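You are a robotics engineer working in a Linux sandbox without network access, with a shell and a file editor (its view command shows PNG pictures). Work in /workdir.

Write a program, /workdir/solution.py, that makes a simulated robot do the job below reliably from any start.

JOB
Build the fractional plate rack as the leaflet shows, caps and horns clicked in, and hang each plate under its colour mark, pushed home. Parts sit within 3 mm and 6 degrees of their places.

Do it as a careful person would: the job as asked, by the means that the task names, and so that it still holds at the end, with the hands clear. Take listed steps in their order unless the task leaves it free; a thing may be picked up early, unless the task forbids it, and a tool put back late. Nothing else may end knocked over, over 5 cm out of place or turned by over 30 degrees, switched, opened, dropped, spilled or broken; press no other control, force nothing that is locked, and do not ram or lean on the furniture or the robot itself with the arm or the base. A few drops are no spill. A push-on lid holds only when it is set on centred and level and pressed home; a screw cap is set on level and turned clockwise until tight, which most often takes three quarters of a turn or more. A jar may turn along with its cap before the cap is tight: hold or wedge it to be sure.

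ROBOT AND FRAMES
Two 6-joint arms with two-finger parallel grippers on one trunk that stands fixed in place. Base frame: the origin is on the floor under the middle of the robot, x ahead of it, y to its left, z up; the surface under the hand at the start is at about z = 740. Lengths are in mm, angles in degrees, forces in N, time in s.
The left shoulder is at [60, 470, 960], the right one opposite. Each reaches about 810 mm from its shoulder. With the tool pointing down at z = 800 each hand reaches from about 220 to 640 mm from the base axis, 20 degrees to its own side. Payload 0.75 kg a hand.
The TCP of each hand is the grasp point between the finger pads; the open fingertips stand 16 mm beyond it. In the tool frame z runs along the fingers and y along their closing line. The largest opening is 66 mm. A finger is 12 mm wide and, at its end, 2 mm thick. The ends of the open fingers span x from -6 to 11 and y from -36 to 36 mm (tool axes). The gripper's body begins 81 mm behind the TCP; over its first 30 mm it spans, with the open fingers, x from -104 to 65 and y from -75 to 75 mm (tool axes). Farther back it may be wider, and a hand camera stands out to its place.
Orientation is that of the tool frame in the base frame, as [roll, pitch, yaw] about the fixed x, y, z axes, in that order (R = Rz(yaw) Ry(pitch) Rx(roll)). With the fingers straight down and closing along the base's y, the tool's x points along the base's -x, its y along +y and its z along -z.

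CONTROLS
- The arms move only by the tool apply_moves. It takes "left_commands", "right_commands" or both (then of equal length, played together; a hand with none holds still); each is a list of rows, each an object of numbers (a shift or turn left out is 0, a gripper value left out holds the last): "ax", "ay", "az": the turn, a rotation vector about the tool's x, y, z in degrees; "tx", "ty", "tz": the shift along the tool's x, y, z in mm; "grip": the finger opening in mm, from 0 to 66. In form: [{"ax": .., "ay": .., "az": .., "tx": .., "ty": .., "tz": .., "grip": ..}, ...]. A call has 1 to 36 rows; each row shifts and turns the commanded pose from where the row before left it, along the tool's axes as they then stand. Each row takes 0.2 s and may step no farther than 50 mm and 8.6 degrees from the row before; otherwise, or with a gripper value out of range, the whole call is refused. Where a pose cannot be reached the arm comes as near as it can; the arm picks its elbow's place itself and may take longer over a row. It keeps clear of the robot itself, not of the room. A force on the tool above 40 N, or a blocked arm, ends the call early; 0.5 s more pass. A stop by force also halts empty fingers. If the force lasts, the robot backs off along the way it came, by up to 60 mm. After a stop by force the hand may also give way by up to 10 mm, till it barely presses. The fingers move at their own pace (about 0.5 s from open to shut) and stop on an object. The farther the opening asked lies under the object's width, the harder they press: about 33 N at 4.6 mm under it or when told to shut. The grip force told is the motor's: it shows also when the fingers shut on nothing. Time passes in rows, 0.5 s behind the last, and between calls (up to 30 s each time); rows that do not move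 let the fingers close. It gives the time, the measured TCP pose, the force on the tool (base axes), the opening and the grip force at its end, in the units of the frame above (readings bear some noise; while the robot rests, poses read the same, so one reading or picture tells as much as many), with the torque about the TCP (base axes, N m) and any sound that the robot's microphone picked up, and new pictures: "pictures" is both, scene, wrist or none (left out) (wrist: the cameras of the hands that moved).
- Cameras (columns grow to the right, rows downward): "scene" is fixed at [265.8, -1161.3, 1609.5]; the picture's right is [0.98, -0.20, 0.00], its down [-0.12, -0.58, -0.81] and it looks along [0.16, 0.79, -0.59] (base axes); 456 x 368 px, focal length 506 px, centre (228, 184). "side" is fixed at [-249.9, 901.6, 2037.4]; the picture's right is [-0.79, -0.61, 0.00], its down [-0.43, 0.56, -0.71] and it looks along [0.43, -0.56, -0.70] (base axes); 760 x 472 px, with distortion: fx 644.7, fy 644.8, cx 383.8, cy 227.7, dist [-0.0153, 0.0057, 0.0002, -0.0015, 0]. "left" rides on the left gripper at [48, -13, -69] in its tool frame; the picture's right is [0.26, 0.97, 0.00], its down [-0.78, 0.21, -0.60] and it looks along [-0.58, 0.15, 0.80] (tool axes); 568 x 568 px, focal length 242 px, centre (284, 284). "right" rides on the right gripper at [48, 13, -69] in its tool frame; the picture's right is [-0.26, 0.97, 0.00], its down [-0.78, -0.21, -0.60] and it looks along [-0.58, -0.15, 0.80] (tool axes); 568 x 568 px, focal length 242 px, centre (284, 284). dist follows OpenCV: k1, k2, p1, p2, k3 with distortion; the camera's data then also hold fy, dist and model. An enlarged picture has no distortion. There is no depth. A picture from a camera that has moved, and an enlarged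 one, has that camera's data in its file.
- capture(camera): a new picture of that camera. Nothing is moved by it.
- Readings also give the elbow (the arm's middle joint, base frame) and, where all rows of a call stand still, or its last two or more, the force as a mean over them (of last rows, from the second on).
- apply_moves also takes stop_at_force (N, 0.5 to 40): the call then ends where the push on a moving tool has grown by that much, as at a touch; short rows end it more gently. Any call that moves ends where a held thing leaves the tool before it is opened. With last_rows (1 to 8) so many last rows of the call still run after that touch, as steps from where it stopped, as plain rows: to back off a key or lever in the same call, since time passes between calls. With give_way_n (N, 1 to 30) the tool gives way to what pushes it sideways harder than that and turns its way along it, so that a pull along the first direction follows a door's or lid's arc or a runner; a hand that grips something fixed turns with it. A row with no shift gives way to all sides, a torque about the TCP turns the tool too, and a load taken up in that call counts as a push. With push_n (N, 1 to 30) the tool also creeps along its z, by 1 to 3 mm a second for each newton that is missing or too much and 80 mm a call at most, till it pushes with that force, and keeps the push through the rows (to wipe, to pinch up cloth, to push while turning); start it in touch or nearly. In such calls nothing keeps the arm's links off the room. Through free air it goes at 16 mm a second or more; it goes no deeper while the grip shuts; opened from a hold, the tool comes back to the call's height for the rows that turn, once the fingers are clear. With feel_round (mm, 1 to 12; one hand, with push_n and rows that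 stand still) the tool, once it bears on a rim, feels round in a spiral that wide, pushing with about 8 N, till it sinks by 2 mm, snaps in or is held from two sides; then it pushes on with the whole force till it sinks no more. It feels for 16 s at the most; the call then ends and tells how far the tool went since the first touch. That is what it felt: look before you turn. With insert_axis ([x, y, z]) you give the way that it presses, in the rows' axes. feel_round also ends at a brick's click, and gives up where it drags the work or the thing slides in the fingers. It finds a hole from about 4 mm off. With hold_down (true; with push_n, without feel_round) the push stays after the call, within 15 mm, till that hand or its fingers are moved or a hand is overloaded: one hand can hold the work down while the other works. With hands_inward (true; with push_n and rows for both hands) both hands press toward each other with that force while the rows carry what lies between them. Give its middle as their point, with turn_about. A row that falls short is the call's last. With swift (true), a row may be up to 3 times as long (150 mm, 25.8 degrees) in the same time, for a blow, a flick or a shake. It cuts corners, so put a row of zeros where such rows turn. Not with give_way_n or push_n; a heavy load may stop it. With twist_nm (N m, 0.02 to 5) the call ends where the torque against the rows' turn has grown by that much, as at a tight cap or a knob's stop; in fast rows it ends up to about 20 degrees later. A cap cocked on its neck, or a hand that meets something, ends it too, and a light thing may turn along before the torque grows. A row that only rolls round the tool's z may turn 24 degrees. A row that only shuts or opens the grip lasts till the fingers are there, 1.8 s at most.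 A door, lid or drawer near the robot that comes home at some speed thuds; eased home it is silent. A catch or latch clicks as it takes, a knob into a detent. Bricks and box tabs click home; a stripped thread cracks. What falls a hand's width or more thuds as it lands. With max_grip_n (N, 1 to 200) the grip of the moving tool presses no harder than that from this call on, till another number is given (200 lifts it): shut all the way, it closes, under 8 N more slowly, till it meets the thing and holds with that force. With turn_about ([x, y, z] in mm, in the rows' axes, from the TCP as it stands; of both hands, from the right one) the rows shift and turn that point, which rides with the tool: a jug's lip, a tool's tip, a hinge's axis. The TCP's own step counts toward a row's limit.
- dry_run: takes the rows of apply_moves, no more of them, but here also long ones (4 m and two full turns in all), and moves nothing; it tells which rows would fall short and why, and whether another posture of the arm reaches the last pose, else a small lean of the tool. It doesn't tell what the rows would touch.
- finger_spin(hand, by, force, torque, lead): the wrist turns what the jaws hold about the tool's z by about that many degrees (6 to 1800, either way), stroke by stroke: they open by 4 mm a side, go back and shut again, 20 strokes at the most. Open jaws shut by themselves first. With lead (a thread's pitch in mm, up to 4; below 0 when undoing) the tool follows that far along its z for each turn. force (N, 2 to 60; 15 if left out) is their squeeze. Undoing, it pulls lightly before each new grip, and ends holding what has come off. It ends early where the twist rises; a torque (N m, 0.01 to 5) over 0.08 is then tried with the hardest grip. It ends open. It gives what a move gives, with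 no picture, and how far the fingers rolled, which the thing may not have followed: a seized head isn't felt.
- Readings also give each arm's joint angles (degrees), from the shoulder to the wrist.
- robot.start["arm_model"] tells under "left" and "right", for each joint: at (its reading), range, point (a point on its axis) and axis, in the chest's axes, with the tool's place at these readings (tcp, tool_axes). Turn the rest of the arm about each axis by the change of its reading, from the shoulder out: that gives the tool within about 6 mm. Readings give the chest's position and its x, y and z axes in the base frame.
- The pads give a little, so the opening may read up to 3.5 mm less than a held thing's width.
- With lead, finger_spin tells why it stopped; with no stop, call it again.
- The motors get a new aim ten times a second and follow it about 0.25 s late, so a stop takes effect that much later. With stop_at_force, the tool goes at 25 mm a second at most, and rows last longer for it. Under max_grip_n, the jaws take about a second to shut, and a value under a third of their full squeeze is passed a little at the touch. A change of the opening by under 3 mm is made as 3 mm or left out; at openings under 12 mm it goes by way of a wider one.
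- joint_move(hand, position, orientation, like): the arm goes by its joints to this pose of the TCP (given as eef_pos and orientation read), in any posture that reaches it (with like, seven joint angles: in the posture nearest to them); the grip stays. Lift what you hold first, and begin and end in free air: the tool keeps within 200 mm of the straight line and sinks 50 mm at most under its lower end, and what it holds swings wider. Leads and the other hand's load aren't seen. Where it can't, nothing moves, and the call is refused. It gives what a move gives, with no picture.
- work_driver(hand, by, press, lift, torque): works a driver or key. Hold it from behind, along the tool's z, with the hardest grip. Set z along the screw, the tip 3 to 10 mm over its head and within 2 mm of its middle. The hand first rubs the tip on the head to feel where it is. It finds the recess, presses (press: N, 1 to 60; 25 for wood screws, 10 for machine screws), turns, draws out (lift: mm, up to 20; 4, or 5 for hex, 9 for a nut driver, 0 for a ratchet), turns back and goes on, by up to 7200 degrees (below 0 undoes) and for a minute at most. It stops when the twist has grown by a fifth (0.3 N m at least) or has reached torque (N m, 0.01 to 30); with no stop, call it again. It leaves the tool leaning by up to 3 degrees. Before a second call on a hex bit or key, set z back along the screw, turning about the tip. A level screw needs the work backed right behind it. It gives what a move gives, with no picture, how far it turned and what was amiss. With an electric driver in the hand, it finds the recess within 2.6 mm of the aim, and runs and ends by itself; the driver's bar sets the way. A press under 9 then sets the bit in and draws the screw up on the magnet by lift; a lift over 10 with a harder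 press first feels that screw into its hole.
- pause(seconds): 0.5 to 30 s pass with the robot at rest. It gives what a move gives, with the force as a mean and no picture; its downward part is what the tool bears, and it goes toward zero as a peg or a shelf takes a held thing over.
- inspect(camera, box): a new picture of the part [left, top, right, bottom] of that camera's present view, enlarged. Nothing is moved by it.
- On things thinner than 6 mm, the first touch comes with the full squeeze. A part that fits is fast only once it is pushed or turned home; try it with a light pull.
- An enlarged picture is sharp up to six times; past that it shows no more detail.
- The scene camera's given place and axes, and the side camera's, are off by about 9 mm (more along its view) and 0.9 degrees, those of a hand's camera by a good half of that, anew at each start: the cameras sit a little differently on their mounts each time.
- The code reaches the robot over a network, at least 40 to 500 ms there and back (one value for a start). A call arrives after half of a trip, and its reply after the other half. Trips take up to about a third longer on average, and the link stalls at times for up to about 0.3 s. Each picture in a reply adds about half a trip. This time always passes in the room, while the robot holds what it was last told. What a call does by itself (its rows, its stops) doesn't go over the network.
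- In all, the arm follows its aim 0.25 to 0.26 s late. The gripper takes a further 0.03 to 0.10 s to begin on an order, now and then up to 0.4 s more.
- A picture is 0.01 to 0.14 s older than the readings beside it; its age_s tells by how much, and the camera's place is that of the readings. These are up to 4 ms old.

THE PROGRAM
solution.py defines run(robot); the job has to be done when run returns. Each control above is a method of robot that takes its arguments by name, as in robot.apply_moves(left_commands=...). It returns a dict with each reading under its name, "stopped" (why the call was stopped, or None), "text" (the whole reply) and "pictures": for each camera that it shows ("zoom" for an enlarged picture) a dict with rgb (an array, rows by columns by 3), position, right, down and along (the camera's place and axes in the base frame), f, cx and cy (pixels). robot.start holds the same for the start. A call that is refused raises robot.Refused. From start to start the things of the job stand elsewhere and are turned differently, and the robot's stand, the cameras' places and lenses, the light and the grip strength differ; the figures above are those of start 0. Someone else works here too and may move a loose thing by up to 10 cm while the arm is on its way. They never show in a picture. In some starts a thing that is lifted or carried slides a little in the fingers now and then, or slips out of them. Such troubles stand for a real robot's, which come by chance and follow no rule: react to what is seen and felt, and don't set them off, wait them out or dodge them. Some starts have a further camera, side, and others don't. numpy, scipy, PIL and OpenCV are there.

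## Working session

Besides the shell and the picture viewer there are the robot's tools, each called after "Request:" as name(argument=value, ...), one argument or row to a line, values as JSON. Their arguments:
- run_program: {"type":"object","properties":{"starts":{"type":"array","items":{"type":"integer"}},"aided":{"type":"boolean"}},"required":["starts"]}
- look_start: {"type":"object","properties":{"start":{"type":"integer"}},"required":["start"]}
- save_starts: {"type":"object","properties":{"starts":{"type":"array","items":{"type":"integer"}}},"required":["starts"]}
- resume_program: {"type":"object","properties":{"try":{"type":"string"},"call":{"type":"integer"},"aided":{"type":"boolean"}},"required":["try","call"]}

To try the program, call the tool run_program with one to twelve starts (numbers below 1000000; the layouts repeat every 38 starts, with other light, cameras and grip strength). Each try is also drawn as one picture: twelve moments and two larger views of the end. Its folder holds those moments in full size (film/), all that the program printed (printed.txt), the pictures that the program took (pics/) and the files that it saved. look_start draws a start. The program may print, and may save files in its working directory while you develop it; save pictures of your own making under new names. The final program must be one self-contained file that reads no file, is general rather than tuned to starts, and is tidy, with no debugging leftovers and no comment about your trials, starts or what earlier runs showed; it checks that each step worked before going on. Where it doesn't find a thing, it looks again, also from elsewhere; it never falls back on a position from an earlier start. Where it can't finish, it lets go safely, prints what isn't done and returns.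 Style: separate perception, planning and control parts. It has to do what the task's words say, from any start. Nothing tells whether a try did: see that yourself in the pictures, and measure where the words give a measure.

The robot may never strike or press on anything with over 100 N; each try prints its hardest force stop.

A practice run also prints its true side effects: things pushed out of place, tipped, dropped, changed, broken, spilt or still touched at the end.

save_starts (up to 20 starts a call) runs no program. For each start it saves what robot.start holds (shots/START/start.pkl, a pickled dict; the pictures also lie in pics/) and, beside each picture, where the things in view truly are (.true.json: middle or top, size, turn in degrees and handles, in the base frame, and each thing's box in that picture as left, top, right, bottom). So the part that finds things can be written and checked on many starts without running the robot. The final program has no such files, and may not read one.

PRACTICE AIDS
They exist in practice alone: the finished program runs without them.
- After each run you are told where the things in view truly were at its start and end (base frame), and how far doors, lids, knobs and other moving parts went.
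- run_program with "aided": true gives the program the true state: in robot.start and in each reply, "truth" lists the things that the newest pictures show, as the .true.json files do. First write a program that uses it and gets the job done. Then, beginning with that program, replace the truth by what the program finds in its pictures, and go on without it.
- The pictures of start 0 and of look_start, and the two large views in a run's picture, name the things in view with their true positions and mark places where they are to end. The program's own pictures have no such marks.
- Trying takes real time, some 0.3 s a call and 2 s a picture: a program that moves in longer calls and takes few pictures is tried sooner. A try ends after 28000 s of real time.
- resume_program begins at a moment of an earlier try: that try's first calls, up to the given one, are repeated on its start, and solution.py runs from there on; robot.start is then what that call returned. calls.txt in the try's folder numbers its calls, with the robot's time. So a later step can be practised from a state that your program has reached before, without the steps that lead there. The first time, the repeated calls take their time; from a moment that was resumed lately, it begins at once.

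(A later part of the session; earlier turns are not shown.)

```bash
cd /workdir && cat parts/35_sight.py parts/40_arm.py
```

```text
# ======================================================================================
# Perception: taking pictures, and keeping the scene and the cameras' poses up to date
# ======================================================================================

def resting_poses(kind):
    """The ways in which a part can lie on the table, at the table's origin."""
    if kind == 'cap':
        return [pose([0, 0, CAP_HEIGHT - CAP_TOP], rot(yaw * DEG * EZ)) for yaw in range(0, 180, 30)]
    return []


class Sight:
    """The cameras.  Every picture from a hand also improves the calibration of its arm."""

    def __init__(self, link, arms):
        self.link, self.arms, self.scene = link, arms, None
        self.lenses = {name: Lens(data) for name, data in link.start['pictures'].items()}
        self.fixed = {name: given_camera(data) for name, data in link.start['pictures'].items() if name not in arms}

    def camera(self, name):
        return self.fixed[name] if name in self.fixed else self.arms[name].tool @ self.arms[name].eye

    def _picture(self, name, around):
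        """A new picture; enlarged around some points if these are given."""
        if around is None:
            data = self.link.call('capture', camera=name)['pictures'][name]
        else:
            lens = self.lenses[name]
            pixels = np.clip(lens.project(self.camera(name), around), 0, lens.size)
            half = np.clip(np.ptp(pixels, axis=0).max() / 2, lens.size.min() / 12, lens.size.min() / 2)
            middle = np.clip((pixels.min(0) + pixels.max(0)) / 2, half, lens.size - half)
            box = [int(v) for v in (*(middle - half), *(middle + half))]
            data = self.link.call('inspect', camera=name, box=box)['pictures']['zoom']
        if name in self.arms:
            self.arms[name].q = backward(name, given_camera(data) @ inverse(self.arms[name].mount))
        return Picture(data)

    def _view(self, name, pictures):
        camera, arm = self.camera(name), self.arms.get(name)
        doubt = arm.calibration.doubt(arm.q, arm.eye) if arm else spread([6, 6, 10], 0.7, camera[:3, :3])
        return View(camera, pictures, [arm.hand for arm in self.arms.values()], doubt)

    def _take_bearings(self, name, view, unsure=()):
        """Corrects a camera's pose by the landmarks that it sees; false if they do not fit."""
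        landmarks = [body for body in self.scene.landmarks() if body not in unsure]
        fit = Fit([view], landmarks, view.camera[:3, 3], view.doubt, self.scene.bodies(*landmarks))
        if fit.good and name in self.arms:
            self.arms[name].recalibrate(inverse(fit.motion) @ view.camera, fit.covariance)
        elif fit.good:
            self.fixed[name] = inverse(fit.motion) @ view.camera
        return fit.good or fit.support < 40

    def look(self, name, around=None, unsure=()):
        """A new view; no bearings are taken from the bodies whose places are unsure."""
        pictures = [self._picture(name, around)]
        if name in self.arms and not self._take_bearings(name, self._view(name, pictures), unsure):
            self.arms[name].calibration.distrust()
            self._take_bearings(name, self._view(name, pictures), unsure)
        return self._view(name, pictures)

    def follow_rack(self):
        """Finds out whether the rack has slid on the table, and where to."""
        rack = self.scene.rack()
        views = [self.look(name, unsure=rack) for name in self.arms]
        fit = Fit(views, rack, self.scene.base.position, spread([8, 8, 0.01], [0.01, 0.01, 2.5]),
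                  self.scene.bodies(*rack))
        ends = apply(self.scene.base.pose, [[0, s * POST_Y, 0] for s in SIDES])
        if fit.good and abs(apply(fit.motion, ends) - ends).max() > 1.0:
            for body in rack:
                body.pose = fit.motion @ body.pose
        return fit.good

    def find_eye(self, arm):
        """Finds where a hand's camera truly sits, from its own fingers."""
        pictures = [self._picture(arm.side, None), self._picture(arm.side, apply(arm.tool, cube(TIP - 10 * EZ, 40)))]
        fingers = Body('hand', hand_solids(arm.opening), np.eye(4))
        fit = Fit([View(arm.mount, pictures)], [fingers], arm.mount[:3, 3], spread(4, 0.25))
        if fit.good:
            arm.eye = inverse(fit.motion) @ arm.mount
        return fit.good

    def find_kit(self):
        """Finds the kit anywhere on the table; gives the views that show it, or None."""
        views = {name: self._view(name, [self._picture(name, None)]) for name in self.lenses}
        for guess in kit_guesses(list(views.values())):
            frame, quality = match_kit(list(views.values()), guess)
            if quality > 0.55:
                self.scene = Scene(frame)
                for name, view in views.items():
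                    self._take_bearings(name, view)
                return {name: self._view(name, view.pictures) for name, view in views.items()}
        return None

    def fit(self, part, views, prior, centre=None):
        return Fit(views, [part], part.position if centre is None else centre, prior, self.scene.bodies(part))

    def measure(self, part, views, prior, centre=None):
        """Updates a part's pose; false if it is not about where it was thought to be."""
        fit = self.fit(part, views, prior, centre)
        if fit.good:
            part.pose = fit.pose
        return fit.good

    def locate(self, part, guesses, views, prior):
        """Updates a part's pose from the best of some guesses at it; false if none of them fits."""
        others = self.scene.bodies(part)
        fits = [Fit(views, [part.at(guess)], guess[:3, 3], prior, others) for guess in guesses]
        fit = max(fits, key=lambda fit: (fit.good, fit.score - 0.5 * fit.support))
        if fit.good:
            part.pose = fit.pose
        return fit.good

    def search(self, kind, views):
        """Looks over the table for a part of a kind that is not in the scene yet, and adds it."""
        places = np.array([(x, y, TABLE_Z + 10) for x in range(170, 780, 4) for y in range(-720, 520, 4)], np.float32)
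        evidence = np.array([scan(view, SOLIDS[kind][0].colour, places, 7, self.scene.bodies(), surround=2.0)
                             for view in views.values()])
        for k in peaks(places, evidence.sum(0), 40, 4):
            name = list(views)[evidence[:, k].argmax()]
            view = self.look(name, cube(places[k], 110))
            guesses = [Part(kind, on_table(*places[k, :2], 0) @ rest) for rest in resting_poses(kind)]
            fit = max((self.fit(guess, [view], spread([8, 8, 0.7], [0.5, 0.5, 15])) for guess in guesses),
                      key=lambda fit: fit.quality)
            if fit.good:
                self.scene.parts.append(Part(kind, fit.pose))
                return self.scene.parts[-1]
        return None


# ======================================================================================
# The arms' model: kinematics, the errors of the readings, and the joints' play
# ======================================================================================

SHOULDERS = {'left': np.array([60.0, 470.0, 960.0]), 'right': np.array([60.0, -470.0, 960.0])}
UPPER_ARM, FOREARM, WRIST_TO_TCP, ELBOW_OFFSET = 305.94, 300.0, 200.0, np.arctan2(60, 300)
FLANGE = rot([0, -np.pi / 2, 0]) @ np.diag([-1.0, 1.0, -1.0])


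def elbow_of(side, q):
    return SHOULDERS[side] + UPPER_ARM * rot(EZ * q[0]) @ rot(EY * (q[1] + ELBOW_OFFSET)) @ EZ


def forward(side, q):
    """The tool's pose for six joint angles."""
    forearm = rot(EZ * q[0]) @ rot(EY * (q[1] + q[2] - np.pi / 2))
    axes = forearm @ rot(EX * q[3]) @ rot(EY * q[4]) @ rot(EX * q[5]) @ FLANGE
    return pose(elbow_of(side, q) + FOREARM * forearm[:, 0] + WRIST_TO_TCP * axes[:, 2], axes)


def backward(side, tool):
    """The joint angles for a pose of the tool, with the elbow up; None if it is out of reach."""
    wrist = tool[:3, 3] - WRIST_TO_TCP * tool[:3, 2] - SHOULDERS[side]
    cosine = (wrist @ wrist - UPPER_ARM ** 2 - FOREARM ** 2) / (2 * UPPER_ARM * FOREARM)
    if abs(cosine) > 1:
        return None
    waist, bend = np.arctan2(wrist[1], wrist[0]), np.arccos(cosine)
    rise = (np.arctan2(np.hypot(*wrist[:2]), wrist[2])
            - np.arctan2(FOREARM * np.sin(bend), UPPER_ARM + FOREARM * cosine))
    hand = (rot(EZ * waist) @ rot(EY * (rise + bend - np.pi / 2))).T @ tool[:3, :3] @ FLANGE.T
    return np.array([waist, rise - ELBOW_OFFSET, bend + ELBOW_OFFSET, np.arctan2(hand[1, 0], -hand[2, 0]),
                     np.arccos(np.clip(hand[0, 0], -1, 1)), np.arctan2(hand[0, 1], hand[0, 2])])


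def sampled(corners, step=3 * DEG):
    return np.vstack([np.linspace(a, b, int(abs(b - a).max() / step) + 2) for a, b in zip(corners, corners[1:])])


class Calibration:
    """Where the tool truly is for given joint readings, as learnt from what its camera sees."""

    JOINTS, STAND, TOOL, PASSING = (slice(k, k + 6) for k in (0, 6, 12, 18))
    PASSING_SIGMA = sigmas(0.6, 0.15)

    def __init__(self, side):
        self.side = side
        self.errors = Belief(np.zeros(24), np.r_[np.array([1.2, 1.2, 1.2, 3, 3, 3]) * DEG, sigmas(7, 0.6),
                                                 sigmas(1.5, 0.3), self.PASSING_SIGMA])

    def _frames(self, errors):
        return (motion(errors[self.STAND], SHOULDERS[self.side]),
                motion(errors[self.TOOL] + errors[self.PASSING], np.zeros(3)))

    def tool(self, q, errors=None):
        errors = self.errors.mean if errors is None else errors
        stand, tip = self._frames(errors)
        return stand @ forward(self.side, q + errors[self.JOINTS]) @ tip

    def joints(self, tool):
        stand, tip = self._frames(self.errors.mean)
        q = backward(self.side, inverse(stand) @ tool @ inverse(tip))
        return None if q is None else q - self.errors.mean[self.JOINTS]

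    def _slopes(self, q, eye):
        return pose_slopes(lambda errors: self.tool(q, errors) @ eye, self.errors.mean)

    def doubt(self, q, eye):
        """The covariance of the camera's pose."""
        slopes = self._slopes(q, eye)
        return slopes @ self.errors.covariance @ slopes.T

    def learn(self, q, eye, camera, covariance):
        """Takes in the camera's pose and covariance from a fit that had `doubt` as its prior."""
        slopes, before = self._slopes(q, eye), self.doubt(q, eye)
        gain = self.errors.covariance @ slopes.T @ np.linalg.inv(before)
        for _ in range(3):
            self.errors.mean = self.errors.mean + gain @ difference(camera, self.tool(q) @ eye)
        self.errors.covariance = self.errors.covariance - gain @ (before - covariance) @ gain.T

    def distrust(self):
        self.errors.covariance[self.PASSING, self.PASSING] += np.diag(sigmas(2.5, 0.7) ** 2)

    def travelled(self, turn):
        self.errors.fade(self.PASSING, np.exp(-turn / (25 * DEG)), self.PASSING_SIGMA)


class Drive:
    """Turns wanted joint angles and forces into rows.

    A joint comes to rest at its command plus its sag, less its play in the direction of its last
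    move, less what it yields to a load.  Sag, play and any drift of the commanded pose are learnt
    from the readings.  A load is a point in the tool's frame and the force that the tool exerts there.
    """

    SAG, PLAY, AIM = (slice(k, k + 6) for k in (0, 6, 12))
    SAG_SIGMA, JITTER, LEAST_MOVE = np.full(6, 0.35 * DEG), 0.06 * DEG, 0.15 * DEG
    TREMOR, DRIFT = spread(0.55, 0.15), spread(0.3, 0.03)
    STIFFNESS = 1000 * np.array([75.0, 220.0, 250.0, 70.0, 115.0, 60.0])
    LONGEST_ROW, WIDEST_ROW = 48.0, 8.3 * DEG

    def __init__(self, side, q):
        self.side, self.lead, self.weight = side, np.zeros(6), None
        self.state = Belief(np.r_[np.zeros(6), np.array([0.37, 0.76, 0.5, 0.22, 0.22, 0.37]) * DEG, np.zeros(6)],
                            np.r_[self.SAG_SIGMA, np.array([4, 10, 6, 3, 3, 4]) * 0.01 * DEG, np.zeros(6)])
        self.restart(q, 4.0)

    def _yielded(self, q, load):
        if load is None:
            return np.zeros(6)
        point, force = load
        wrench = np.r_[force, np.cross(forward(self.side, q)[:3, :3] @ point, force)]
        return wrench @ pose_slopes(partial(forward, self.side), q) / self.STIFFNESS

    def _play(self, q):
        """The shoulder's play grows with the reach, and the tool's tremor shakes some of each joint's away."""
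        to_joints = np.linalg.inv(pose_slopes(partial(forward, self.side), q))
        reach = UPPER_ARM * np.sin(q[1] + ELBOW_OFFSET) + FOREARM * np.sin(q[1] + q[2])
        play = self.state.mean[self.PLAY] * [1, 0.3 + reach / 640, 1, 1, 1, 1]
        return np.maximum(play - 0.5 * np.sqrt(np.diag(to_joints @ self.TREMOR @ to_joints.T)), 0.02 * DEG)

    def _toward(self, q):
        """The rows that take the commanded pose to where it brings the joints to some angles."""
        command = q + self.lead * self._play(q) - self.state.mean[self.SAG] + self._yielded(q, self.weight)
        start, way, rows = self.aim, difference(forward(self.side, command), self.aim), []
        count = int(max(np.linalg.norm(way[:3]) / self.LONGEST_ROW, np.linalg.norm(way[3:]) / self.WIDEST_ROW)) + 1
        for k in range(1, count + 1):
            aim = moved(start, way * k / count)
            step, self.aim = inverse(self.aim) @ aim, aim
            rows.append(dict(zip(('tx', 'ty', 'tz', 'ax', 'ay', 'az'), np.r_[step[:3, 3], rotvec(step) / DEG].tolist())))
        return rows

    def moving(self, path):
        """The rows that take the joints along a path that begins where they are."""
        rows = []
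        for before, q in zip(path, path[1:]):
            self.lead = np.clip(self.lead + 2 * (q - before) / self.LEAST_MOVE, -1, 1)
            self.state.fade(self.SAG, np.exp(-abs(q - before)[1:5].sum() / (120 * DEG)), self.SAG_SIGMA)
            rows += self._toward(q)
        return rows

    def pressing(self, q, point, force):
        """The fewest rows that have the tool, held up where it is, exert a force."""
        before, after, rows = self.pressed, self._yielded(q, (point, force)), []
        way = difference(forward(self.side, q + after), forward(self.side, q + before))
        for yielded in np.linspace(before, after, int(np.linalg.norm(way[:3]) / 40) + 2)[1:]:
            self.lead = np.clip(yielded / self.LEAST_MOVE, -1, 1)
            rows += self._toward(q + yielded)
        self.pressed = after
        return rows

    def learn(self, q):
        """Takes in where the joints came to rest with nothing in their way."""
        commanded = backward(self.side, self.aim)
        if commanded is None:
            return
        play, to_joints = self._play(q), np.linalg.inv(pose_slopes(partial(forward, self.side), commanded))
        gap = commanded + self.state.mean[self.SAG] - self._yielded(q, self.weight) - q
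        driven = abs(self.lead) == 1
        self.lead = np.where(driven, self.lead, np.clip(gap / play, -1, 1))
        astray = np.linalg.norm(forward(self.side, q + gap - self.lead * play)[:3, 3] - forward(self.side, q)[:3, 3])
        self.state.covariance[self.AIM, self.AIM] += self.DRIFT + (astray > 20) * spread(astray, astray / 10)
        self.state.observe(np.c_[np.eye(6), -np.diag(self.lead), to_joints], self.lead * play - gap,
                           to_joints @ self.TREMOR @ to_joints.T + np.diag(np.where(driven, 1, 5) * self.JITTER) ** 2)
        self.aim = moved(self.aim, self.state.mean[self.AIM])
        self.state.mean[self.AIM] = 0

    def restart(self, q, doubt):
        """Takes the commanded pose to be the measured one, within some millimetres."""
        self.aim, self.pressed = forward(self.side, q), np.zeros(6)
        self.state.fade(self.AIM, 0.0, sigmas(doubt, doubt / 10))

    def bear(self, weight):
        self.weight = weight
        self.state.covariance[self.SAG, self.SAG] += np.diag((self.SAG_SIGMA / 2) ** 2)
```

```bash
cd /workdir && cat parts/50_control.py parts/70_handling.py
```

```text
# ======================================================================================
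# Control: moving one arm and its fingers
# ======================================================================================

class Trouble(Exception):
    """A step has not gone as planned."""


class Link:
    """The robot's controls, and the clicks that its replies have told of."""

    def __init__(self, robot):
        self.robot, self.start, self.sounds = robot, robot.start, []

    def call(self, control, **arguments):
        try:
            reply = getattr(self.robot, control)(**arguments)
        except self.robot.Refused as refusal:
            raise Trouble(f'a call was refused: {refusal}') from refusal
        self.sounds += re.findall('snap|pop', ' '.join(re.findall('heard: .*', reply['text'])))
        return reply

    def has_heard(self, sound):
        """Whether a sound has come since this was last asked."""
        heard = sound in self.sounds
        self.sounds = [other for other in self.sounds if other != sound]
        return heard


class Arm:
    """One arm.  Poses given to it and by it are true poses of the tool in the base frame."""

    ROW_SHIFT, ROW_TURN, MOST_ROWS = 38.0, 7 * DEG, 36
    RUN_UP, MOST_GIVE, LASTING, WAIST_TORQUE = 7.0, 7.0, 8.0, 9400.0

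    def __init__(self, link, side):
        self.link, self.side = link, side
        self._read(link.start)
        self.mount = inverse(forward(side, self.q)) @ given_camera(link.start['pictures'][side])
        self.eye = self.mount
        self.calibration, self.drive = Calibration(side), Drive(side, self.q)
        self.held = self.hold = self.grasp = self.twin = None

    def _read(self, reply):
        axes = Rotation.from_euler('xyz', reply[f'{self.side}_orientation'], degrees=True).as_matrix()
        self.q = backward(self.side, pose(reply[f'{self.side}_eef_pos'], axes))
        self.opening, self.force = reply[f'{self.side}_grip_width'], np.array(reply[f'{self.side}_wrist_force'])
        self.reply = reply

    def _call(self, rows):
        """Plays rows; false if the call was stopped, which makes both arms' commands the measured poses."""
        before = self.q
        self._read(self.link.call('apply_moves', **{f'{self.side}_commands': rows}))
        self.calibration.travelled(abs(self.q - before).sum())
        if self.held:
            self.held.pose = self.tool @ self.hold
        if self.reply['stopped']:
            for arm in (self, self.twin):
                arm.drive.restart(arm.q, 3.0)
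            self.twin._read(self.reply)
        return not self.reply['stopped']

    @property
    def tool(self):
        return self.calibration.tool(self.q)

    @property
    def hand(self):
        return Body('hand', hand_solids(max(self.opening, 0.0)), self.tool)

    def recalibrate(self, camera, covariance):
        self.calibration.learn(self.q, self.eye, camera, covariance)
        if self.held:
            self.held.pose = self.tool @ self.hold

    def _straight(self, start, goal):
        """The joint path along a straight line."""
        way = difference(goal, start)
        count = int(np.linalg.norm(way[:3]) / 10 + np.linalg.norm(way[3:]) / (4 * DEG)) + 1
        path = [self.calibration.joints(moved(start, way * k / count)) for k in range(count + 1)]
        if any(q is None for q in path) or abs(np.diff(path, axis=0)).max() > 40 * DEG:
            raise Trouble(f'the {self.side} arm cannot follow the line')
        return path

    def _timed(self, corners, pace):
        """A joint path cut into rows, eased in and out."""
        dense = sampled(corners)
        tools = [forward(self.side, q) for q in dense]
        steps = np.array([difference(b, a) for a, b in zip(tools, tools[1:])])
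        length = np.r_[0, np.cumsum(1e-6 + np.maximum.reduce([
            np.linalg.norm(steps[:, :3], axis=1) / self.ROW_SHIFT, np.linalg.norm(steps[:, 3:], axis=1) / self.ROW_TURN,
            abs(np.diff(dense, axis=0)).max(1) / (1.5 * self.ROW_TURN)]))] / pace
        speed = np.ones(int(length[-1] + 2.5))
        speed[0], speed[-2:] = 0.5, (0.5, 0.2)
        times = np.cumsum(speed) * length[-1] / speed.sum()
        return np.array([np.interp(times, length, angles) for angles in dense.T]).T

    def follow(self, *legs, pace=1.0, grip=None, touching=False):
        """Goes along joint paths; `touching` says that the hand or its load may end on something."""
        rows = self.drive.moving(np.vstack([self.q, *(self._timed(leg, pace) for leg in legs)]))
        if grip is not None:
            rows[0]['grip'] = grip
        for first in range(0, len(rows), self.MOST_ROWS):
            if not self._call(rows[first:first + self.MOST_ROWS]):
                raise Trouble(f'the {self.side} arm {self.reply["stopped"]}')
        if not touching and 'out of reach' not in self.reply['text']:
            self.drive.learn(self.q)

    def line(self, *goals, pace=0.5, grip=None, touching=False):
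        legs = [self._straight(start, goal) for start, goal in zip([self.tool, *goals], goals)]
        self.follow(*legs, pace=pace, grip=grip, touching=touching)

    def miss(self, goal, direction, points=(TIP,)):
        """The farthest that any of some points of the tool's frame lies from its goal, mainly across a direction."""
        gaps = apply(goal, points) - apply(self.tool, points)
        return np.linalg.norm(gaps - 0.6 * np.outer(gaps @ direction, direction), axis=1).max()

    def settle(self, goal, direction, tolerance, points=(TIP,), tries=4):
        """Comes up to a pose in free air along a direction, so that the joints' play is taken up for going on."""
        for _ in range(tries):
            behind = (goal[:3, 3] - self.tool[:3, 3]) @ direction
            self.line(*([shifted(goal, -self.RUN_UP * direction)] if behind < self.RUN_UP else []), goal)
            if self.miss(goal, direction, points) < tolerance:
                break

    def grip(self, opening):
        self._call([{'grip': opening}])

    def exert(self, point, *forces):
        """Has the tool, held up where it is, exert some forces in turn at one of its points; the last one stays."""
        if np.any(forces) or self.drive.pressed.any():
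            self._call([row for force in forces for row in self.drive.pressing(self.q, point, force)])

    def _bearable(self, point, force):
        """A force at a point, with as much added sideways as keeps its torque within what the waist can give."""
        lever = point - SHOULDERS[self.side]
        torque = np.cross(lever, force)[2]
        return force - EY * (torque - np.clip(torque, -self.WAIST_TORQUE, self.WAIST_TORQUE)) / lever[0]

    def push(self, point, direction, forces, steady=None):
        """Presses on a point with one force after the other, till something snaps or gives way.

        Each is eased within its call, since the robot gives up a command that stays far from its joints.
        `steady` is called to take up the other hand's part in this again after a stop.
        """
        start, point = self.tool, apply(inverse(self.tool), point)
        for force in forces:
            if steady and self.reply['stopped']:
                steady()
            full = self._bearable(apply(start, point), force * direction)
            self.exert(point, full, full, full, min(force, self.LASTING) * direction)
            given = np.linalg.norm(apply(self.tool, point) - apply(start, point))
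            if 'snap' in self.link.sounds or given > self.MOST_GIVE:
                break
        self.exert(point, np.zeros(3))

    def take(self, part, grasp):
        self.held, self.hold, self.grasp = part, inverse(self.tool) @ part.pose, grasp
        self.drive.bear((apply(self.hold, part.solids[0].centre), WEIGHTS[part.kind] * EZ))

    def release(self, opening):
        self.held = None
        self.drive.bear(None)
        self.grip(opening)


# ======================================================================================
# Handling: the two arms at work, guided by the cameras
# ======================================================================================

class Missing(Trouble):
    """A part is not where it was thought to be."""


class Worker:
    """Picks parts up, passes them on, lines them up, puts them down and presses them."""

    HOLD_DOWN = 18.0

    def __init__(self, robot):
        self.link = Link(robot)
        self.arms = {side: Arm(self.link, side) for side in SHOULDERS}
        self.arms['left'].twin, self.arms['right'].twin = self.arms['right'], self.arms['left']
        self.sight = Sight(self.link, self.arms)
        self.scene = self.planner = None

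    def holder(self, part):
        return next((arm for arm in self.arms.values() if arm.held is part), None)

    @staticmethod
    def rest_posture(arm, y=450.0):
        return backward(arm.side, pointing([330, y * np.sign(SHOULDERS[arm.side][1]), 1010], leaning((EY, -10)), EY))

    def survey(self):
        """Finds the kit, first from one pair of lookouts and then from others."""
        for y in (260.0, 450.0, 160.0):
            for arm in self.arms.values():
                arm.follow([arm.q, self.rest_posture(arm, y)], grip=66)
                if arm.eye is arm.mount:
                    self.sight.find_eye(arm)
            views = self.sight.find_kit()
            if views:
                self.scene, self.planner = self.sight.scene, Planner(self.sight.scene, self.arms)
                return views
        raise Trouble('the kit is nowhere to be seen')

    def travel(self, arm, goal, grip=None, onward=()):
        """Goes to a posture by a free route; an empty other hand makes way for that and for the onward poses."""
        other = arm.twin
        corners = self.planner.route(arm, goal, max(arm.opening, grip or 0), other if other.held else None)
        postures = [q for q in (*sampled(corners, 8 * DEG), *map(arm.calibration.joints, onward)) if q is not None]
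        if not other.held and arms_gap(arm, postures, other, other.q) < Planner.ARMS_GAP:
            other.follow(self.planner.route(other, self.rest_posture(other), other.opening))
        arm.follow(corners, grip=grip)

    def travel_to(self, arm, tool, grip=None, onward=()):
        goal = arm.calibration.joints(tool)
        if goal is None:
            raise Trouble(f'the {arm.side} arm cannot reach there')
        self.travel(arm, goal, grip, onward)

    def watch(self, arm, part, where, onward=()):
        """Has the other hand's camera watch a part in some pose; gives that camera's name, or None if it cannot."""
        other, skin = arm.twin, SKINS[part.kind]
        postures = [q for q in (arm.q, *map(arm.calibration.joints, onward)) if q is not None]
        goal = self.planner.lookout(other, apply(where, skin[::len(skin) // 25]), arm, postures,
                                    (330, 390) if part.kind == 'panel' else (240, 300, 360))
        if goal is None:
            return None
        if abs(goal - other.q).max() > DEG or other.opening < 60:
            other.follow(self.planner.route(other, goal, 66, arm), grip=66)
        return other.side

    def views_of(self, part, arm, watcher):
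        """A part as the hand's own camera sees it, and enlarged as the watching one does."""
        views = [self.sight.look(arm.side)]
        if watcher:
            size = 2 * part.solids[0].radius + 90
            views.append(self.sight.look(watcher, cube(apply(part.pose, part.solids[0].centre), size)))
        return views

    def grasp(self, part, plan):
        """Closes a hand on a part, looking at it afresh from two distances before the fingers go round it."""
        arm, grasp, tool = plan.arm, plan.grasp, plan.tools[0]
        relative, part.firm = inverse(part.pose) @ tool, False
        self.travel_to(arm, backed(tool, grasp.depth + STANDOFF), min(grasp.width + APPROACH_PLAY, 66), [tool])
        for shift, turn, back in ((4, 5, grasp.depth + 2), (1.5, 2, 0)):
            prior = spread([shift, shift, shift if self.holder(part) else 1],
                           [1, 2, turn / 3 if part.kind == 'panel' else turn])
            if not self.sight.measure(part, [self.sight.look(arm.side)], prior):
                raise Missing(f'the {part.kind} is no longer where it was')
            part.pose = most_alike(part.kind, part.pose, tool @ inverse(relative))
            arm.settle(backed(part.pose @ relative, back), tool[:3, 2], 1.6 if back == 0 else 2.5)
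        arm.grip(0)
        if not grasp.width - 4.5 < arm.opening < grasp.width + 2.5:
            raise Missing(f'the fingers did not close on the {part.kind}')
        arm.take(part, grasp)

    def pick_up(self, part, plan):
        self.grasp(part, plan)
        plan.arm.line(shifted(plan.arm.tool, part.way_out))

    def measure_load(self, arm, watcher):
        """Finds how the part lies in the hand."""
        part = arm.held
        views = self.views_of(part, arm, watcher)
        part.pose = arm.tool @ pinched(part.kind, arm.grasp, arm.hold)
        for scale in (1, 3):
            if self.sight.measure(part, views, scale ** 2 * spread([2.5, 0.25, 2.5], [2.5, 5, 2], arm.tool[:3, :3]),
                                  apply(arm.tool, TIP)):
                arm.hold = inverse(arm.tool) @ part.pose
                return
        raise Trouble(f'the {part.kind} is not to be seen in the hand')

    @staticmethod
    def tool_for(arm, goal):
        """The pose of the tool that puts its load at a goal."""
        return most_alike(arm.held.kind, goal, arm.held.pose) @ inverse(arm.hold)

    def line_up(self, arm, watcher, goal, direction, points, tolerance):
        """Brings some points of the load, by sight and along a direction, to where they lie in a goal pose."""
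        for _ in range(3):
            self.measure_load(arm, watcher)
            tool, in_hand = self.tool_for(arm, goal), apply(arm.hold, points)
            if arm.miss(tool, direction, in_hand) < 10:
                break
            arm.line(shifted(tool, -arm.RUN_UP * direction))
        arm.settle(tool, direction, tolerance, in_hand)

    def carry(self, plan, place):
        """Carries the load to where its way in begins; gives the camera that watches there."""
        arm, tool = plan.arm, plan.tools[-1]
        self.travel_to(arm, shifted(tool, -place.way_in), onward=[tool])
        return self.watch(arm, arm.held, shifted(place.pose, -place.way_in / 2), [tool])

    def let_go(self, arm):
        arm.release(min(arm.grasp.width + RELEASE_PLAY, 66))
        arm.line(backed(arm.tool, arm.grasp.depth + STANDOFF))

    def hand_over(self, giver, place):
        """Passes the load to the other hand, so that that one can bring it to a Place."""
        part, taker = giver.held, giver.twin
        offer, plan = self.planner.handover(giver, taker, place)
        if offer is None:
            raise Trouble(f'the {part.kind} cannot be passed to the other hand')
        self.travel(giver, offer)
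        self.measure_load(giver, None)
        offered = giver.calibration.tool(offer) @ giver.hold
        self.grasp(part, plan._replace(tools=[part.pose @ inverse(offered) @ plan.tools[0]]))
        self.let_go(giver)

    def put_down(self, arm, place):
        """Sets the load on the table."""
        part = arm.held
        watcher = self.carry(self.planner.placing(arm, place), place)
        self.line_up(arm, watcher, shifted(place.pose, 8 * EZ), -EZ, np.zeros((1, 3)), 3)
        arm.line(self.tool_for(arm, place.pose), pace=0.2, touching=True)
        self.let_go(arm)
        part.pose, part.way_out = most_alike(part.kind, place.pose, part.pose), -place.way_in

    def _touch(self, plan, way_in):
        """Brings shut fingertips along their way in to where a plan has them press; gives where they came from."""
        (arm, tool), direction = plan, unit(way_in)
        start = shifted(tool, -way_in)
        self.travel_to(arm, shifted(start, -15 * direction), 0, [tool])
        self.sight.look(arm.side)
        arm.settle(start, direction, 1.5)
        arm.line(shifted(tool, direction), pace=0.25, touching=True)
        return shifted(start, -15 * direction)

    def press(self, part, tools, way_in, forces):
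        """Pushes a part with shut fingertips to the best of some poses, and then with some forces; gives the arm."""
        plan = self.planner.press(part, tools, way_in)[1]
        if plan is None:
            raise Trouble(f'neither hand can press the {part.kind}')
        arm, start = plan[0], self._touch(plan, way_in)
        arm.push(apply(arm.tool, TIP), unit(way_in), forces)
        arm.line(start)
        return arm

    @contextmanager
    def holding_down(self, busy, spots):
        """Has the other hand press down meanwhile, on the best of some spots given for each of some bodies."""
        plan = min((self.planner.press(body, touches(each, -EZ, 70), -15 * EZ, busy)
                    for body, each in spots.items()), key=lambda pair: pair[0])[1]
        if plan is None:
            yield None
            return
        arm, start = plan[0], self._touch(plan, -15 * EZ)
        steady = partial(arm.exert, TIP, -self.HOLD_DOWN * EZ)
        steady()
        try:
            yield steady
        finally:
            arm.exert(TIP, np.zeros(3))
            arm.line(start)
```

```bash
cd /workdir && cat parts/60_planning.py
```

```text
# ======================================================================================
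# Planning: grasps, presses, lookouts and routes that are within reach and touch nothing else
# ======================================================================================

APPROACH_PLAY, RELEASE_PLAY, STANDOFF = 18.0, 8.0, 40.0
ROUND = ('horn', *RINGS)

Grasp = namedtuple('Grasp', 'tool width depth cost')
Place = namedtuple('Place', 'pose way_in play sides', defaults=[RELEASE_PLAY, tuple(SHOULDERS)])
Transfer = namedtuple('Transfer', 'cost arm grasp tools')
NO_TRANSFER = Transfer(np.inf, None, None, None)


def place_of(part):
    return Place(part.pose, -part.way_out, APPROACH_PLAY)


def pointing(tip, along, across):
    """The tool's pose with its fingertips at a point, given its z and roughly its y."""
    along = unit(along)
    across = unit(across - (across @ along) * along)
    axes = np.c_[np.cross(across, along), across, along]
    return pose(tip - axes @ TIP, axes)


def backed(tool, distance):
    return shifted(tool, -distance * tool[:3, 2])


def leaning(*turns):
    """Straight down, turned by some degrees about each of some axes in turn."""
    along = -EZ
    for axis, degrees in turns:
        along = rot(axis * degrees * DEG) @ along
    return along


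def grasps_of(kind):
    """The pinches that hold a part, as poses of the tool in the part's frame."""
    if kind == 'panel':
        return [Grasp(pointing([0, y, PANEL_HEIGHT - 20], leaning((EY, skew), (EX, lean)), s * EX), 12, 30,
                      (skew / 8) ** 2)
                for y in (-30, -15, 0, 15, 30) for lean in range(-50, 51, 10) for skew in (0, -5, -10) for s in SIDES]
    if kind == 'cap':
        return [Grasp(pointing([0, 0, z], leaning((np.cross(across, EZ), skew), (across, lean)), s * across), width, 12,
                      cost + (lean / 40) ** 2 + (skew / 8) ** 2)
                for across, z, width, cost in ((EX, -4, 30.2, 0), (EY, -1, 21, 3))
                for lean in range(-50, 51, 10) for skew in (-10, 0, 10) for s in SIDES]
    if kind == 'horn':
        return [Grasp(pointing([x, 0, 0] + 4 * leaning((EY, -lean)), leaning((EY, -lean)), s * EY), 2 * HORN_RADIUS, 32,
                      ((70 - lean) / 30) ** 2 + abs(x + 8) / 50) for x in (-8, 0, 12) for lean in range(0, 71, 10) for s in SIDES]
    radius, thickness, _ = RINGS[kind]
    deepest = BORE + 1.5 + 0.2 * (radius - BORE)
    return [Grasp(pointing((deepest + TIP_HALF * abs(np.sin(lean * DEG))) * EZ, leaning((EX, lean)), EX), thickness,
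                  radius - deepest + 4, (lean / (2.5 * (radius - BORE))) ** 2) for lean in (-40, -20, 0, 20, 40)]


def touches(spots, direction, straightness):
    """The (cost, pose) of the tool in which its shut fingertips press in a direction on some (cost, point) spots."""
    tools = []
    for lean, roll, spin in product(range(0, 81, 10), range(-60, 61, 15), range(0, 360, 45)):
        along = leaning((EY, -lean), (EX, roll))
        off_line = np.arccos(np.clip(along @ direction, -1, 1)) / DEG
        if off_line < 62:
            shape = pointing(np.zeros(3), along, rot(along * spin * DEG) @ np.cross(along, EX + 1e-3 * EZ))
            shape = shifted(shape, -(apply(shape, FINGER[:4]) @ direction).max() * direction)
            tools += [(cost + (off_line / straightness) ** 2, shifted(shape, point)) for cost, point in spots]
    return tools


def touches_along_horn(face):
    """The (cost, pose) of the tool in which its shut fingertips, just above a horn, press on a ring's face."""
    return [((roll / 25) ** 2 + ((lean - 40) / 15) ** 2, face @ pose(rotation=rot(roll * DEG * EX))
             @ pointing([-1, 0, HORN_RADIUS + 3], leaning((EY, -lean)), s * EX))
            for roll in range(-45, 46, 15) for lean in (30, 35, 40, 45) for s in SIDES]


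def turns_of(kind):
    """The turns that leave a part looking the same."""
    flips = [np.eye(3)] if kind in ('panel', 'horn') else [np.eye(3), rot(np.pi * EZ)]
    spins = range(0, 360, 10) if kind in ROUND else [0]
    return [pose(rotation=flip @ rot(spin * DEG * EX)) for flip in flips for spin in spins]


GRASPS = {kind: grasps_of(kind) for kind in SOLIDS}
TURNS = {kind: turns_of(kind) for kind in SOLIDS}
SKINS = {kind: np.vstack([solid.skin(10) for solid in solids]) for kind, solids in SOLIDS.items()}
FINGER_SKIN = np.vstack([finger_solids(FINGER, 0, False)[1].skin(5), finger_solids(CARRIAGE, 0, False)[1].skin(10)])
BODY_SKIN = np.vstack([solid.skin(12) for solid in HAND_BODY])
CAMERA_SKIN = block([-11, -11, -22], [11, 11, 1], GRIPPER_GREY).skin(8)


def most_alike(kind, goal, near):
    """Of the poses that look like the goal, the one that is turned least from another."""
    goal = max((goal @ turn for turn in TURNS[kind]), key=lambda alike: np.trace(alike[:3, :3].T @ near[:3, :3]))
    return goal @ pose(rotation=rot(EX * rotvec(inverse(goal) @ near)[0])) if kind in ROUND else goal


def pinched(kind, grasp, hold):
    """A part's pose in the tool's frame, shifted to where the shut fingers must have it."""
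    meant = hold @ inverse(most_alike(kind, inverse(grasp.tool), hold))
    return shifted(hold, ((TIP - apply(meant, TIP)) @ meant[:3, 1]) * meant[:3, 1])


def hand_cloud(arm, opening, load=None):
    """Points on the hand, and on a load given as (kind, hold), with the room that each should have."""
    finger = FINGER_SKIN + EY * opening / 2
    points = np.vstack([finger, finger * [1, -1, 1], BODY_SKIN, apply(arm.mount, CAMERA_SKIN)])
    margins = np.clip(2.5 + 0.1 * (TIP[2] - points[:, 2]), 0, 8)
    if load:
        skin = apply(load[1], SKINS[load[0]])
        points, margins = np.r_[points, skin], np.r_[margins, np.full(len(skin), 4.0)]
    return points, margins


class Obstacles:
    """The table and some bodies."""

    def __init__(self, bodies):
        self.solids = [(inverse(body.pose), solid) for body in bodies for solid in body.solids]
        corners = [apply(body.pose, solid.corners) for body in bodies for solid in body.solids]
        self.low, self.high = np.array([c.min(0) for c in corners]), np.array([c.max(0) for c in corners])

    def room(self, tool, cloud, scale=1.0):
        """The least share of its margin that any point of a cloud keeps; 1 if all keep all of it."""
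        points, margins = apply(tool, cloud[0]), scale * cloud[1]
        share = min(((points[:, 2] - TABLE_Z) / margins).min(), 1.0)
        low, high = points - margins[:, None], points + margins[:, None]
        for k in np.nonzero(((self.low < high.max(0)) & (self.high > low.min(0))).all(1))[0]:
            near = ((self.low[k] < high) & (self.high[k] > low)).all(1)
            if near.any():
                frame, solid = self.solids[k]
                share = min(share, (-solid.depth(apply(frame, points[near])) / margins[near]).min())
        return share

    def crowding(self, tools, cloud):
        """The cost of the tightest of some poses of a cloud."""
        share = 1.0
        for tool in tools:
            share = min(share, self.room(tool, cloud))
            if share < 0.3:
                return np.inf
        return 12 * (1 - share) ** 2


def strain(arm, *tools):
    """The cost of the worst of some poses of the tool; infinite beyond reach or near a joint's limit."""
    worst = 0.0
    for tool in tools:
        q = arm.calibration.joints(tool) if tool[2, 2] < 0.2 else None
        if q is None:
            return np.inf
        wrist = tool[:3, 3] - WRIST_TO_TCP * tool[:3, 2]
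        if np.hypot(*(wrist - SHOULDERS[arm.side])[:2]) < 170 or (wrist[0] < 210 and wrist[2] < 1190 - 1.4 * wrist[0]):
            return np.inf
        waist, shoulder, elbow, roll, pitch, spin = q / DEG
        if not (abs(waist) < 100 and -90 < shoulder < 67 and 26 < elbow < 155 and abs(roll) < 140
                and 14 < pitch < 110 and abs(spin) < 160):
            return np.inf
        worst = max(worst, (max(65 - elbow, 0) / 20) ** 2 + (max(35 - pitch, 0) / 12) ** 2
                    + (roll / 90) ** 2 + (spin / 130) ** 4)
    return worst


def arm_spheres(arm, q, bare):
    """Spheres that hold an arm, and unless it is taken `bare`, its fingers and its load."""
    tool, elbow = arm.calibration.tool(q), elbow_of(arm.side, q)
    wrist = tool[:3, 3] - WRIST_TO_TCP * tool[:3, 2]
    spheres = [(*point, 45) for point in (*np.linspace(SHOULDERS[arm.side], elbow, 5), *np.linspace(elbow, wrist, 6))]
    spheres += [(*apply(tool, point), radius) for point, radius in (
        ((0, 0, -145), 50), ((-75, 0, -108), 40), ((50, 0, -80), 30), ((0, 0, -55), 38),
        *(((0, y, -92), 35) for y in (-45, 0, 45)))]
    if not bare:
        spheres += [(*apply(tool, point), 40) for point in ((0, 0, -5), (0, -35, -55), (0, 35, -55))]
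        if arm.held:
            spheres += [(*point, 15) for point in apply(tool @ arm.hold, SKINS[arm.held.kind][::8])]
    return np.array(spheres)


def arms_gap(arm, postures, other, q, bare=False):
    """The least distance between one arm in any of some postures and the other arm."""
    mine, theirs = np.vstack([arm_spheres(arm, posture, bare) for posture in postures]), arm_spheres(other, q, bare)
    return (np.linalg.norm(mine[:, None, :3] - theirs[:, :3], axis=2) - mine[:, 3:] - theirs[:, 3]).min()


def closeness(arm, tools, other, q):
    """The cost of how near an arm comes, in some poses of its tool, to another that works at the same spot."""
    gap = arms_gap(arm, [arm.calibration.joints(tool) for tool in tools], other, q, bare=True)
    return np.inf if gap < 20 else (max(60 - gap, 0) / 25) ** 2


def cheapest(options, extra_cost, limit=np.inf):
    """The (cost, option) that is cheapest once a further cost, dearer to work out, is added."""
    best = (np.inf, None)
    for cost, option in sorted(options, key=lambda pair: pair[0]):
        if cost >= min(best[0], limit):
            break
        best = min(best, (cost + extra_cost(option), option), key=lambda pair: pair[0])
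    return best


class Planner:
    ARMS_GAP = 35.0

    def __init__(self, scene, arms):
        self.scene, self.arms = scene, arms

    def transfer(self, part, places, holds=None, beside=None):
        """The best of some (arm, grasp) holds for a part at each of some Places, with the tool's poses there.

        `beside` is the other arm with its posture, if that holds the part at the first place.
        """
        holds = holds or product(self.arms.values(), GRASPS[part.kind])
        rest = self.scene.bodies(part)
        others = Obstacles(rest)
        giver = [beside[0].hand.at(beside[0].calibration.tool(beside[1]))] if beside else []
        around = [Obstacles(rest + [part.at(place.pose)] + giver * (place is places[0])) for place in places]

        def options(arm, grasp, place):
            for turn in TURNS[part.kind]:
                tool = place.pose @ turn @ grasp.tool
                cost = strain(arm, tool, shifted(tool, -place.way_in), backed(tool, grasp.depth + STANDOFF))
                lever = apply(place.pose, part.solids[0].centre) - apply(tool, TIP)
                pivoting = np.cross(lever, WEIGHTS[part.kind] * EZ) @ tool[:3, 1]
                outward = max(tool[1, 2] * np.sign(SHOULDERS[arm.side][1]), 0)
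                yield cost + (pivoting / 70) ** 2 + (outward / 0.3) ** 2, tool

        def crowding(arm, grasp, place, obstacles, tool):
            backs = [backed(tool, back) for back in (0, grasp.depth, grasp.depth + STANDOFF)]
            ways_in = [shifted(tool, -share * place.way_in) for share in (0.5, 1)]
            return (obstacles.crowding(backs, hand_cloud(arm, min(grasp.width + place.play, 66)))
                    + others.crowding(ways_in, hand_cloud(arm, grasp.width))
                    + (closeness(arm, backs, *beside) if beside and place is places[0] else 0))

        ways = []
        for arm, grasp in holds:
            if any(arm.side not in place.sides for place in places):
                continue
            choices = [list(options(arm, grasp, place)) for place in places]
            ways.append((grasp.cost + sum(min(cost for cost, _ in each) for each in choices), arm, grasp, choices))
        best = NO_TRANSFER
        for bound, arm, grasp, choices in sorted(ways, key=lambda way: way[0]):
            if bound >= best.cost:
                break
            cost, tools = grasp.cost, []
            for place, each, obstacles in zip(places, choices, around):
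                extra, tool = cheapest(each, partial(crowding, arm, grasp, place, obstacles), best.cost - cost)
                cost, tools = cost + extra, tools + [tool]
                if cost >= best.cost:
                    break
            else:
                best = Transfer(cost, arm, grasp, tools)
        return best

    def placing(self, arm, place):
        """How an arm can bring its load to a Place, as it lies in the hand or else as it was meant to lie there."""
        plan = self.transfer(arm.held, [place], [(arm, arm.grasp._replace(tool=inverse(arm.hold)))])
        return plan if plan.arm else self.transfer(arm.held, [place], [(arm, arm.grasp)])

    def handover(self, giver, taker, place):
        """A posture in which one arm can offer its load, and how the other takes it from there to a Place."""
        part, toward = giver.held, np.sign(SHOULDERS[taker.side][1])
        holds = [(taker, grasp) for grasp in GRASPS[part.kind]]
        offers = []
        for lean, spin in product((25, 55), range(0, 360, 45)):
            along = leaning((EX, toward * lean), (EZ, -toward * 25))
            tool = pointing([370, -toward * 30, TABLE_Z + 200], along, rot(along * spin * DEG) @ EX)
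            offers.append((strain(giver, tool), tool))

        def taking(tool):
            meeting = Place(tool @ giver.hold, np.zeros(3), APPROACH_PLAY)
            return self.transfer(part, [meeting, place], holds, (giver, giver.calibration.joints(tool)))

        tool = cheapest(offers, lambda tool: taking(tool).cost)[1]
        return (None, NO_TRANSFER) if tool is None else (giver.calibration.joints(tool), taking(tool))

    def stopover(self, arm, place):
        """A Place on the table where an arm can put its load, so that it can be taken anew to another Place."""
        part = arm.held
        spots = [(x / 100 + abs(y) / 50, on_table(x, y, 0) @ rest) for x in (300, 340) for y in (-60, 0, 60)
                 for rest in resting_poses(part.kind)]

        def cost(where):
            return (self.placing(arm, Place(where, -LIFTS[part.kind] * EZ)).cost if fits(where) else np.inf)

        def fits(where):
            return Obstacles(self.scene.bodies(part)).room(shifted(where, 25 * EZ), (SKINS[part.kind], 20 + 0 * SKINS[part.kind][:, 0])) == 1

        options = [(first + cost(where), where) for first, where in spots]
        where = cheapest(options, lambda where: self.transfer(part, [place_of(Part(part.kind, where)), place]).cost)[1]
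        return None if where is None else Place(where, -LIFTS[part.kind] * EZ)

    def press(self, body, tools, way_in, busy=None):
        """The cost, the arm and the best of some (cost, pose) of the tool to press on a body with shut fingertips.

        A `busy` arm stays where it is.
        """
        direction, arms = unit(way_in), [arm for arm in self.arms.values() if arm is not busy]
        obstacles, pressed = Obstacles(self.scene.bodies(body) + ([busy.hand] if busy else [])), Obstacles([body])
        options = [(cost + strain(arm, tool, shifted(tool, -way_in)), (arm, tool))
                   for (cost, tool), arm in product(tools, arms)]

        def crowding(option):
            arm, tool = option
            tools, cloud = [shifted(tool, -share * way_in) for share in (0.05, 0.5, 1)], hand_cloud(arm, 0)
            cost = closeness(arm, tools, busy, busy.q) if busy else 0
            return cost if cost == np.inf else (cost + obstacles.crowding(tools, cloud)
                                                + pressed.crowding([shifted(tool, -3 * direction)], cloud))

        return cheapest(options, crowding)

    def lookout(self, arm, points, busy, postures, distances):
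        """The joint angles from which an arm's camera sees some points past the busy arm in its postures."""
        middle, obstacles = points.mean(0), Obstacles(self.scene.bodies())
        cloud, sideways = hand_cloud(arm, 66), np.sign(SHOULDERS[arm.side][1])
        gaze = unit(arm.eye[:3, 2] + EZ)
        tools = []
        for far, turn, rise, roll in product(distances, (0, 20, 40, 60), (15, 30, 45), (-90, -45, 0, 45, 90)):
            away = rot(-sideways * turn * DEG * EZ) @ rot(rise * DEG * EY) @ -EX
            upright = pointing(np.zeros(3), -away, np.cross(-away, -EZ))[:3, :3]
            axes = rot(roll * DEG * away) @ upright @ rot(np.cross(gaze, EZ))
            tools.append((0.5, pose(middle + far * away - axes @ arm.eye[:3, 3], axes)))

        def cost(tool):
            away = (tool @ arm.eye)[:3, 3] - middle
            far = np.linalg.norm(away)
            return (strain(arm, tool) + (max(far - distances[0], 0) / 110) ** 2 + (max(distances[0] - far, 0) / 40) ** 2
                    + (np.arccos(-away[0] / far) / (55 * DEG)) ** 4)

        def hindrance(tool):
            q, camera = arm.calibration.joints(tool), tool @ arm.eye
            local = apply(inverse(camera), points)
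            if (abs(local[:, :2]) > local[:, 2:]).any() or arms_gap(busy, postures, arm, q) < self.ARMS_GAP + 15:
                return np.inf
            if min(arms_gap(busy, postures[:1], arm, way) for way in sampled([arm.q, q], 15 * DEG)) < self.ARMS_GAP:
                return np.inf
            hands = [Body('hand', hand_solids(66), tool), busy.hand.at(busy.calibration.tool(postures[-1]))]
            sight = points - camera[:3, 3]
            hidden = cast(hands, camera[:3, 3], unit(sight))[0] < np.linalg.norm(sight, axis=1)
            return 8 * hidden.mean() + (np.inf if obstacles.room(tool, cloud, 4) < 1 else 0)

        tool = cheapest([(move + cost(tool), tool) for move, tool in [(0, arm.tool), *tools]], hindrance)[1]
        return None if tool is None else arm.calibration.joints(tool)

    def route(self, arm, goal, opening, busy=None):
        """The corners of a free joint path to a posture: straight there, or by way of a raised arm."""
        obstacles = Obstacles(self.scene.bodies(arm.held) + ([busy.hand] if busy else []))
        cloud = hand_cloud(arm, opening, arm.held and (arm.held.kind, arm.hold))
        ends = np.array([apply(arm.calibration.tool(q), TIP) for q in (arm.q, goal)])

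        def room(corners):
            share = min(arms_gap(arm, sampled(corners), busy, busy.q, bare=True) / 25, 1.0) if busy else 1.0
            for tool in map(arm.calibration.tool, sampled(corners)):
                from_ends = np.linalg.norm(ends - apply(tool, TIP), axis=1).min()
                share = min(share, obstacles.room(tool, cloud, np.clip(0.3 + from_ends / 20, 0, 3.5)))
                if share < 0:
                    break
            return share

        def lifts(q):
            tool = arm.calibration.tool(q)
            inward = unit((SHOULDERS[arm.side] - tool[:3, 3]) * [1, 1, 0])
            tools = [(height, shifted(tool, height * (EZ + share * inward)))
                     for height, share in ((40, 0.4), (90, 0.4), (100, 0), (170, 0.3))]
            return [(0, q)] + [(height, arm.calibration.joints(tool)) for height, tool in tools
                               if strain(arm, tool) < np.inf] + [(200, q - 20 * DEG * np.eye(6)[1])]

        best = (0.0, None)
        for (_, first), (_, last) in sorted(product(lifts(arm.q), lifts(goal)), key=lambda ends: ends[0][0] + ends[1][0]):
            corners = [arm.q, first, last, goal]
            best = max(best, (room(corners), corners), key=lambda pair: pair[0])
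            if best[0] == 1:
                break
        if best[0] < 0.4:
            raise Trouble(f'there is no free way for the {arm.side} arm')
        return best[1]
```

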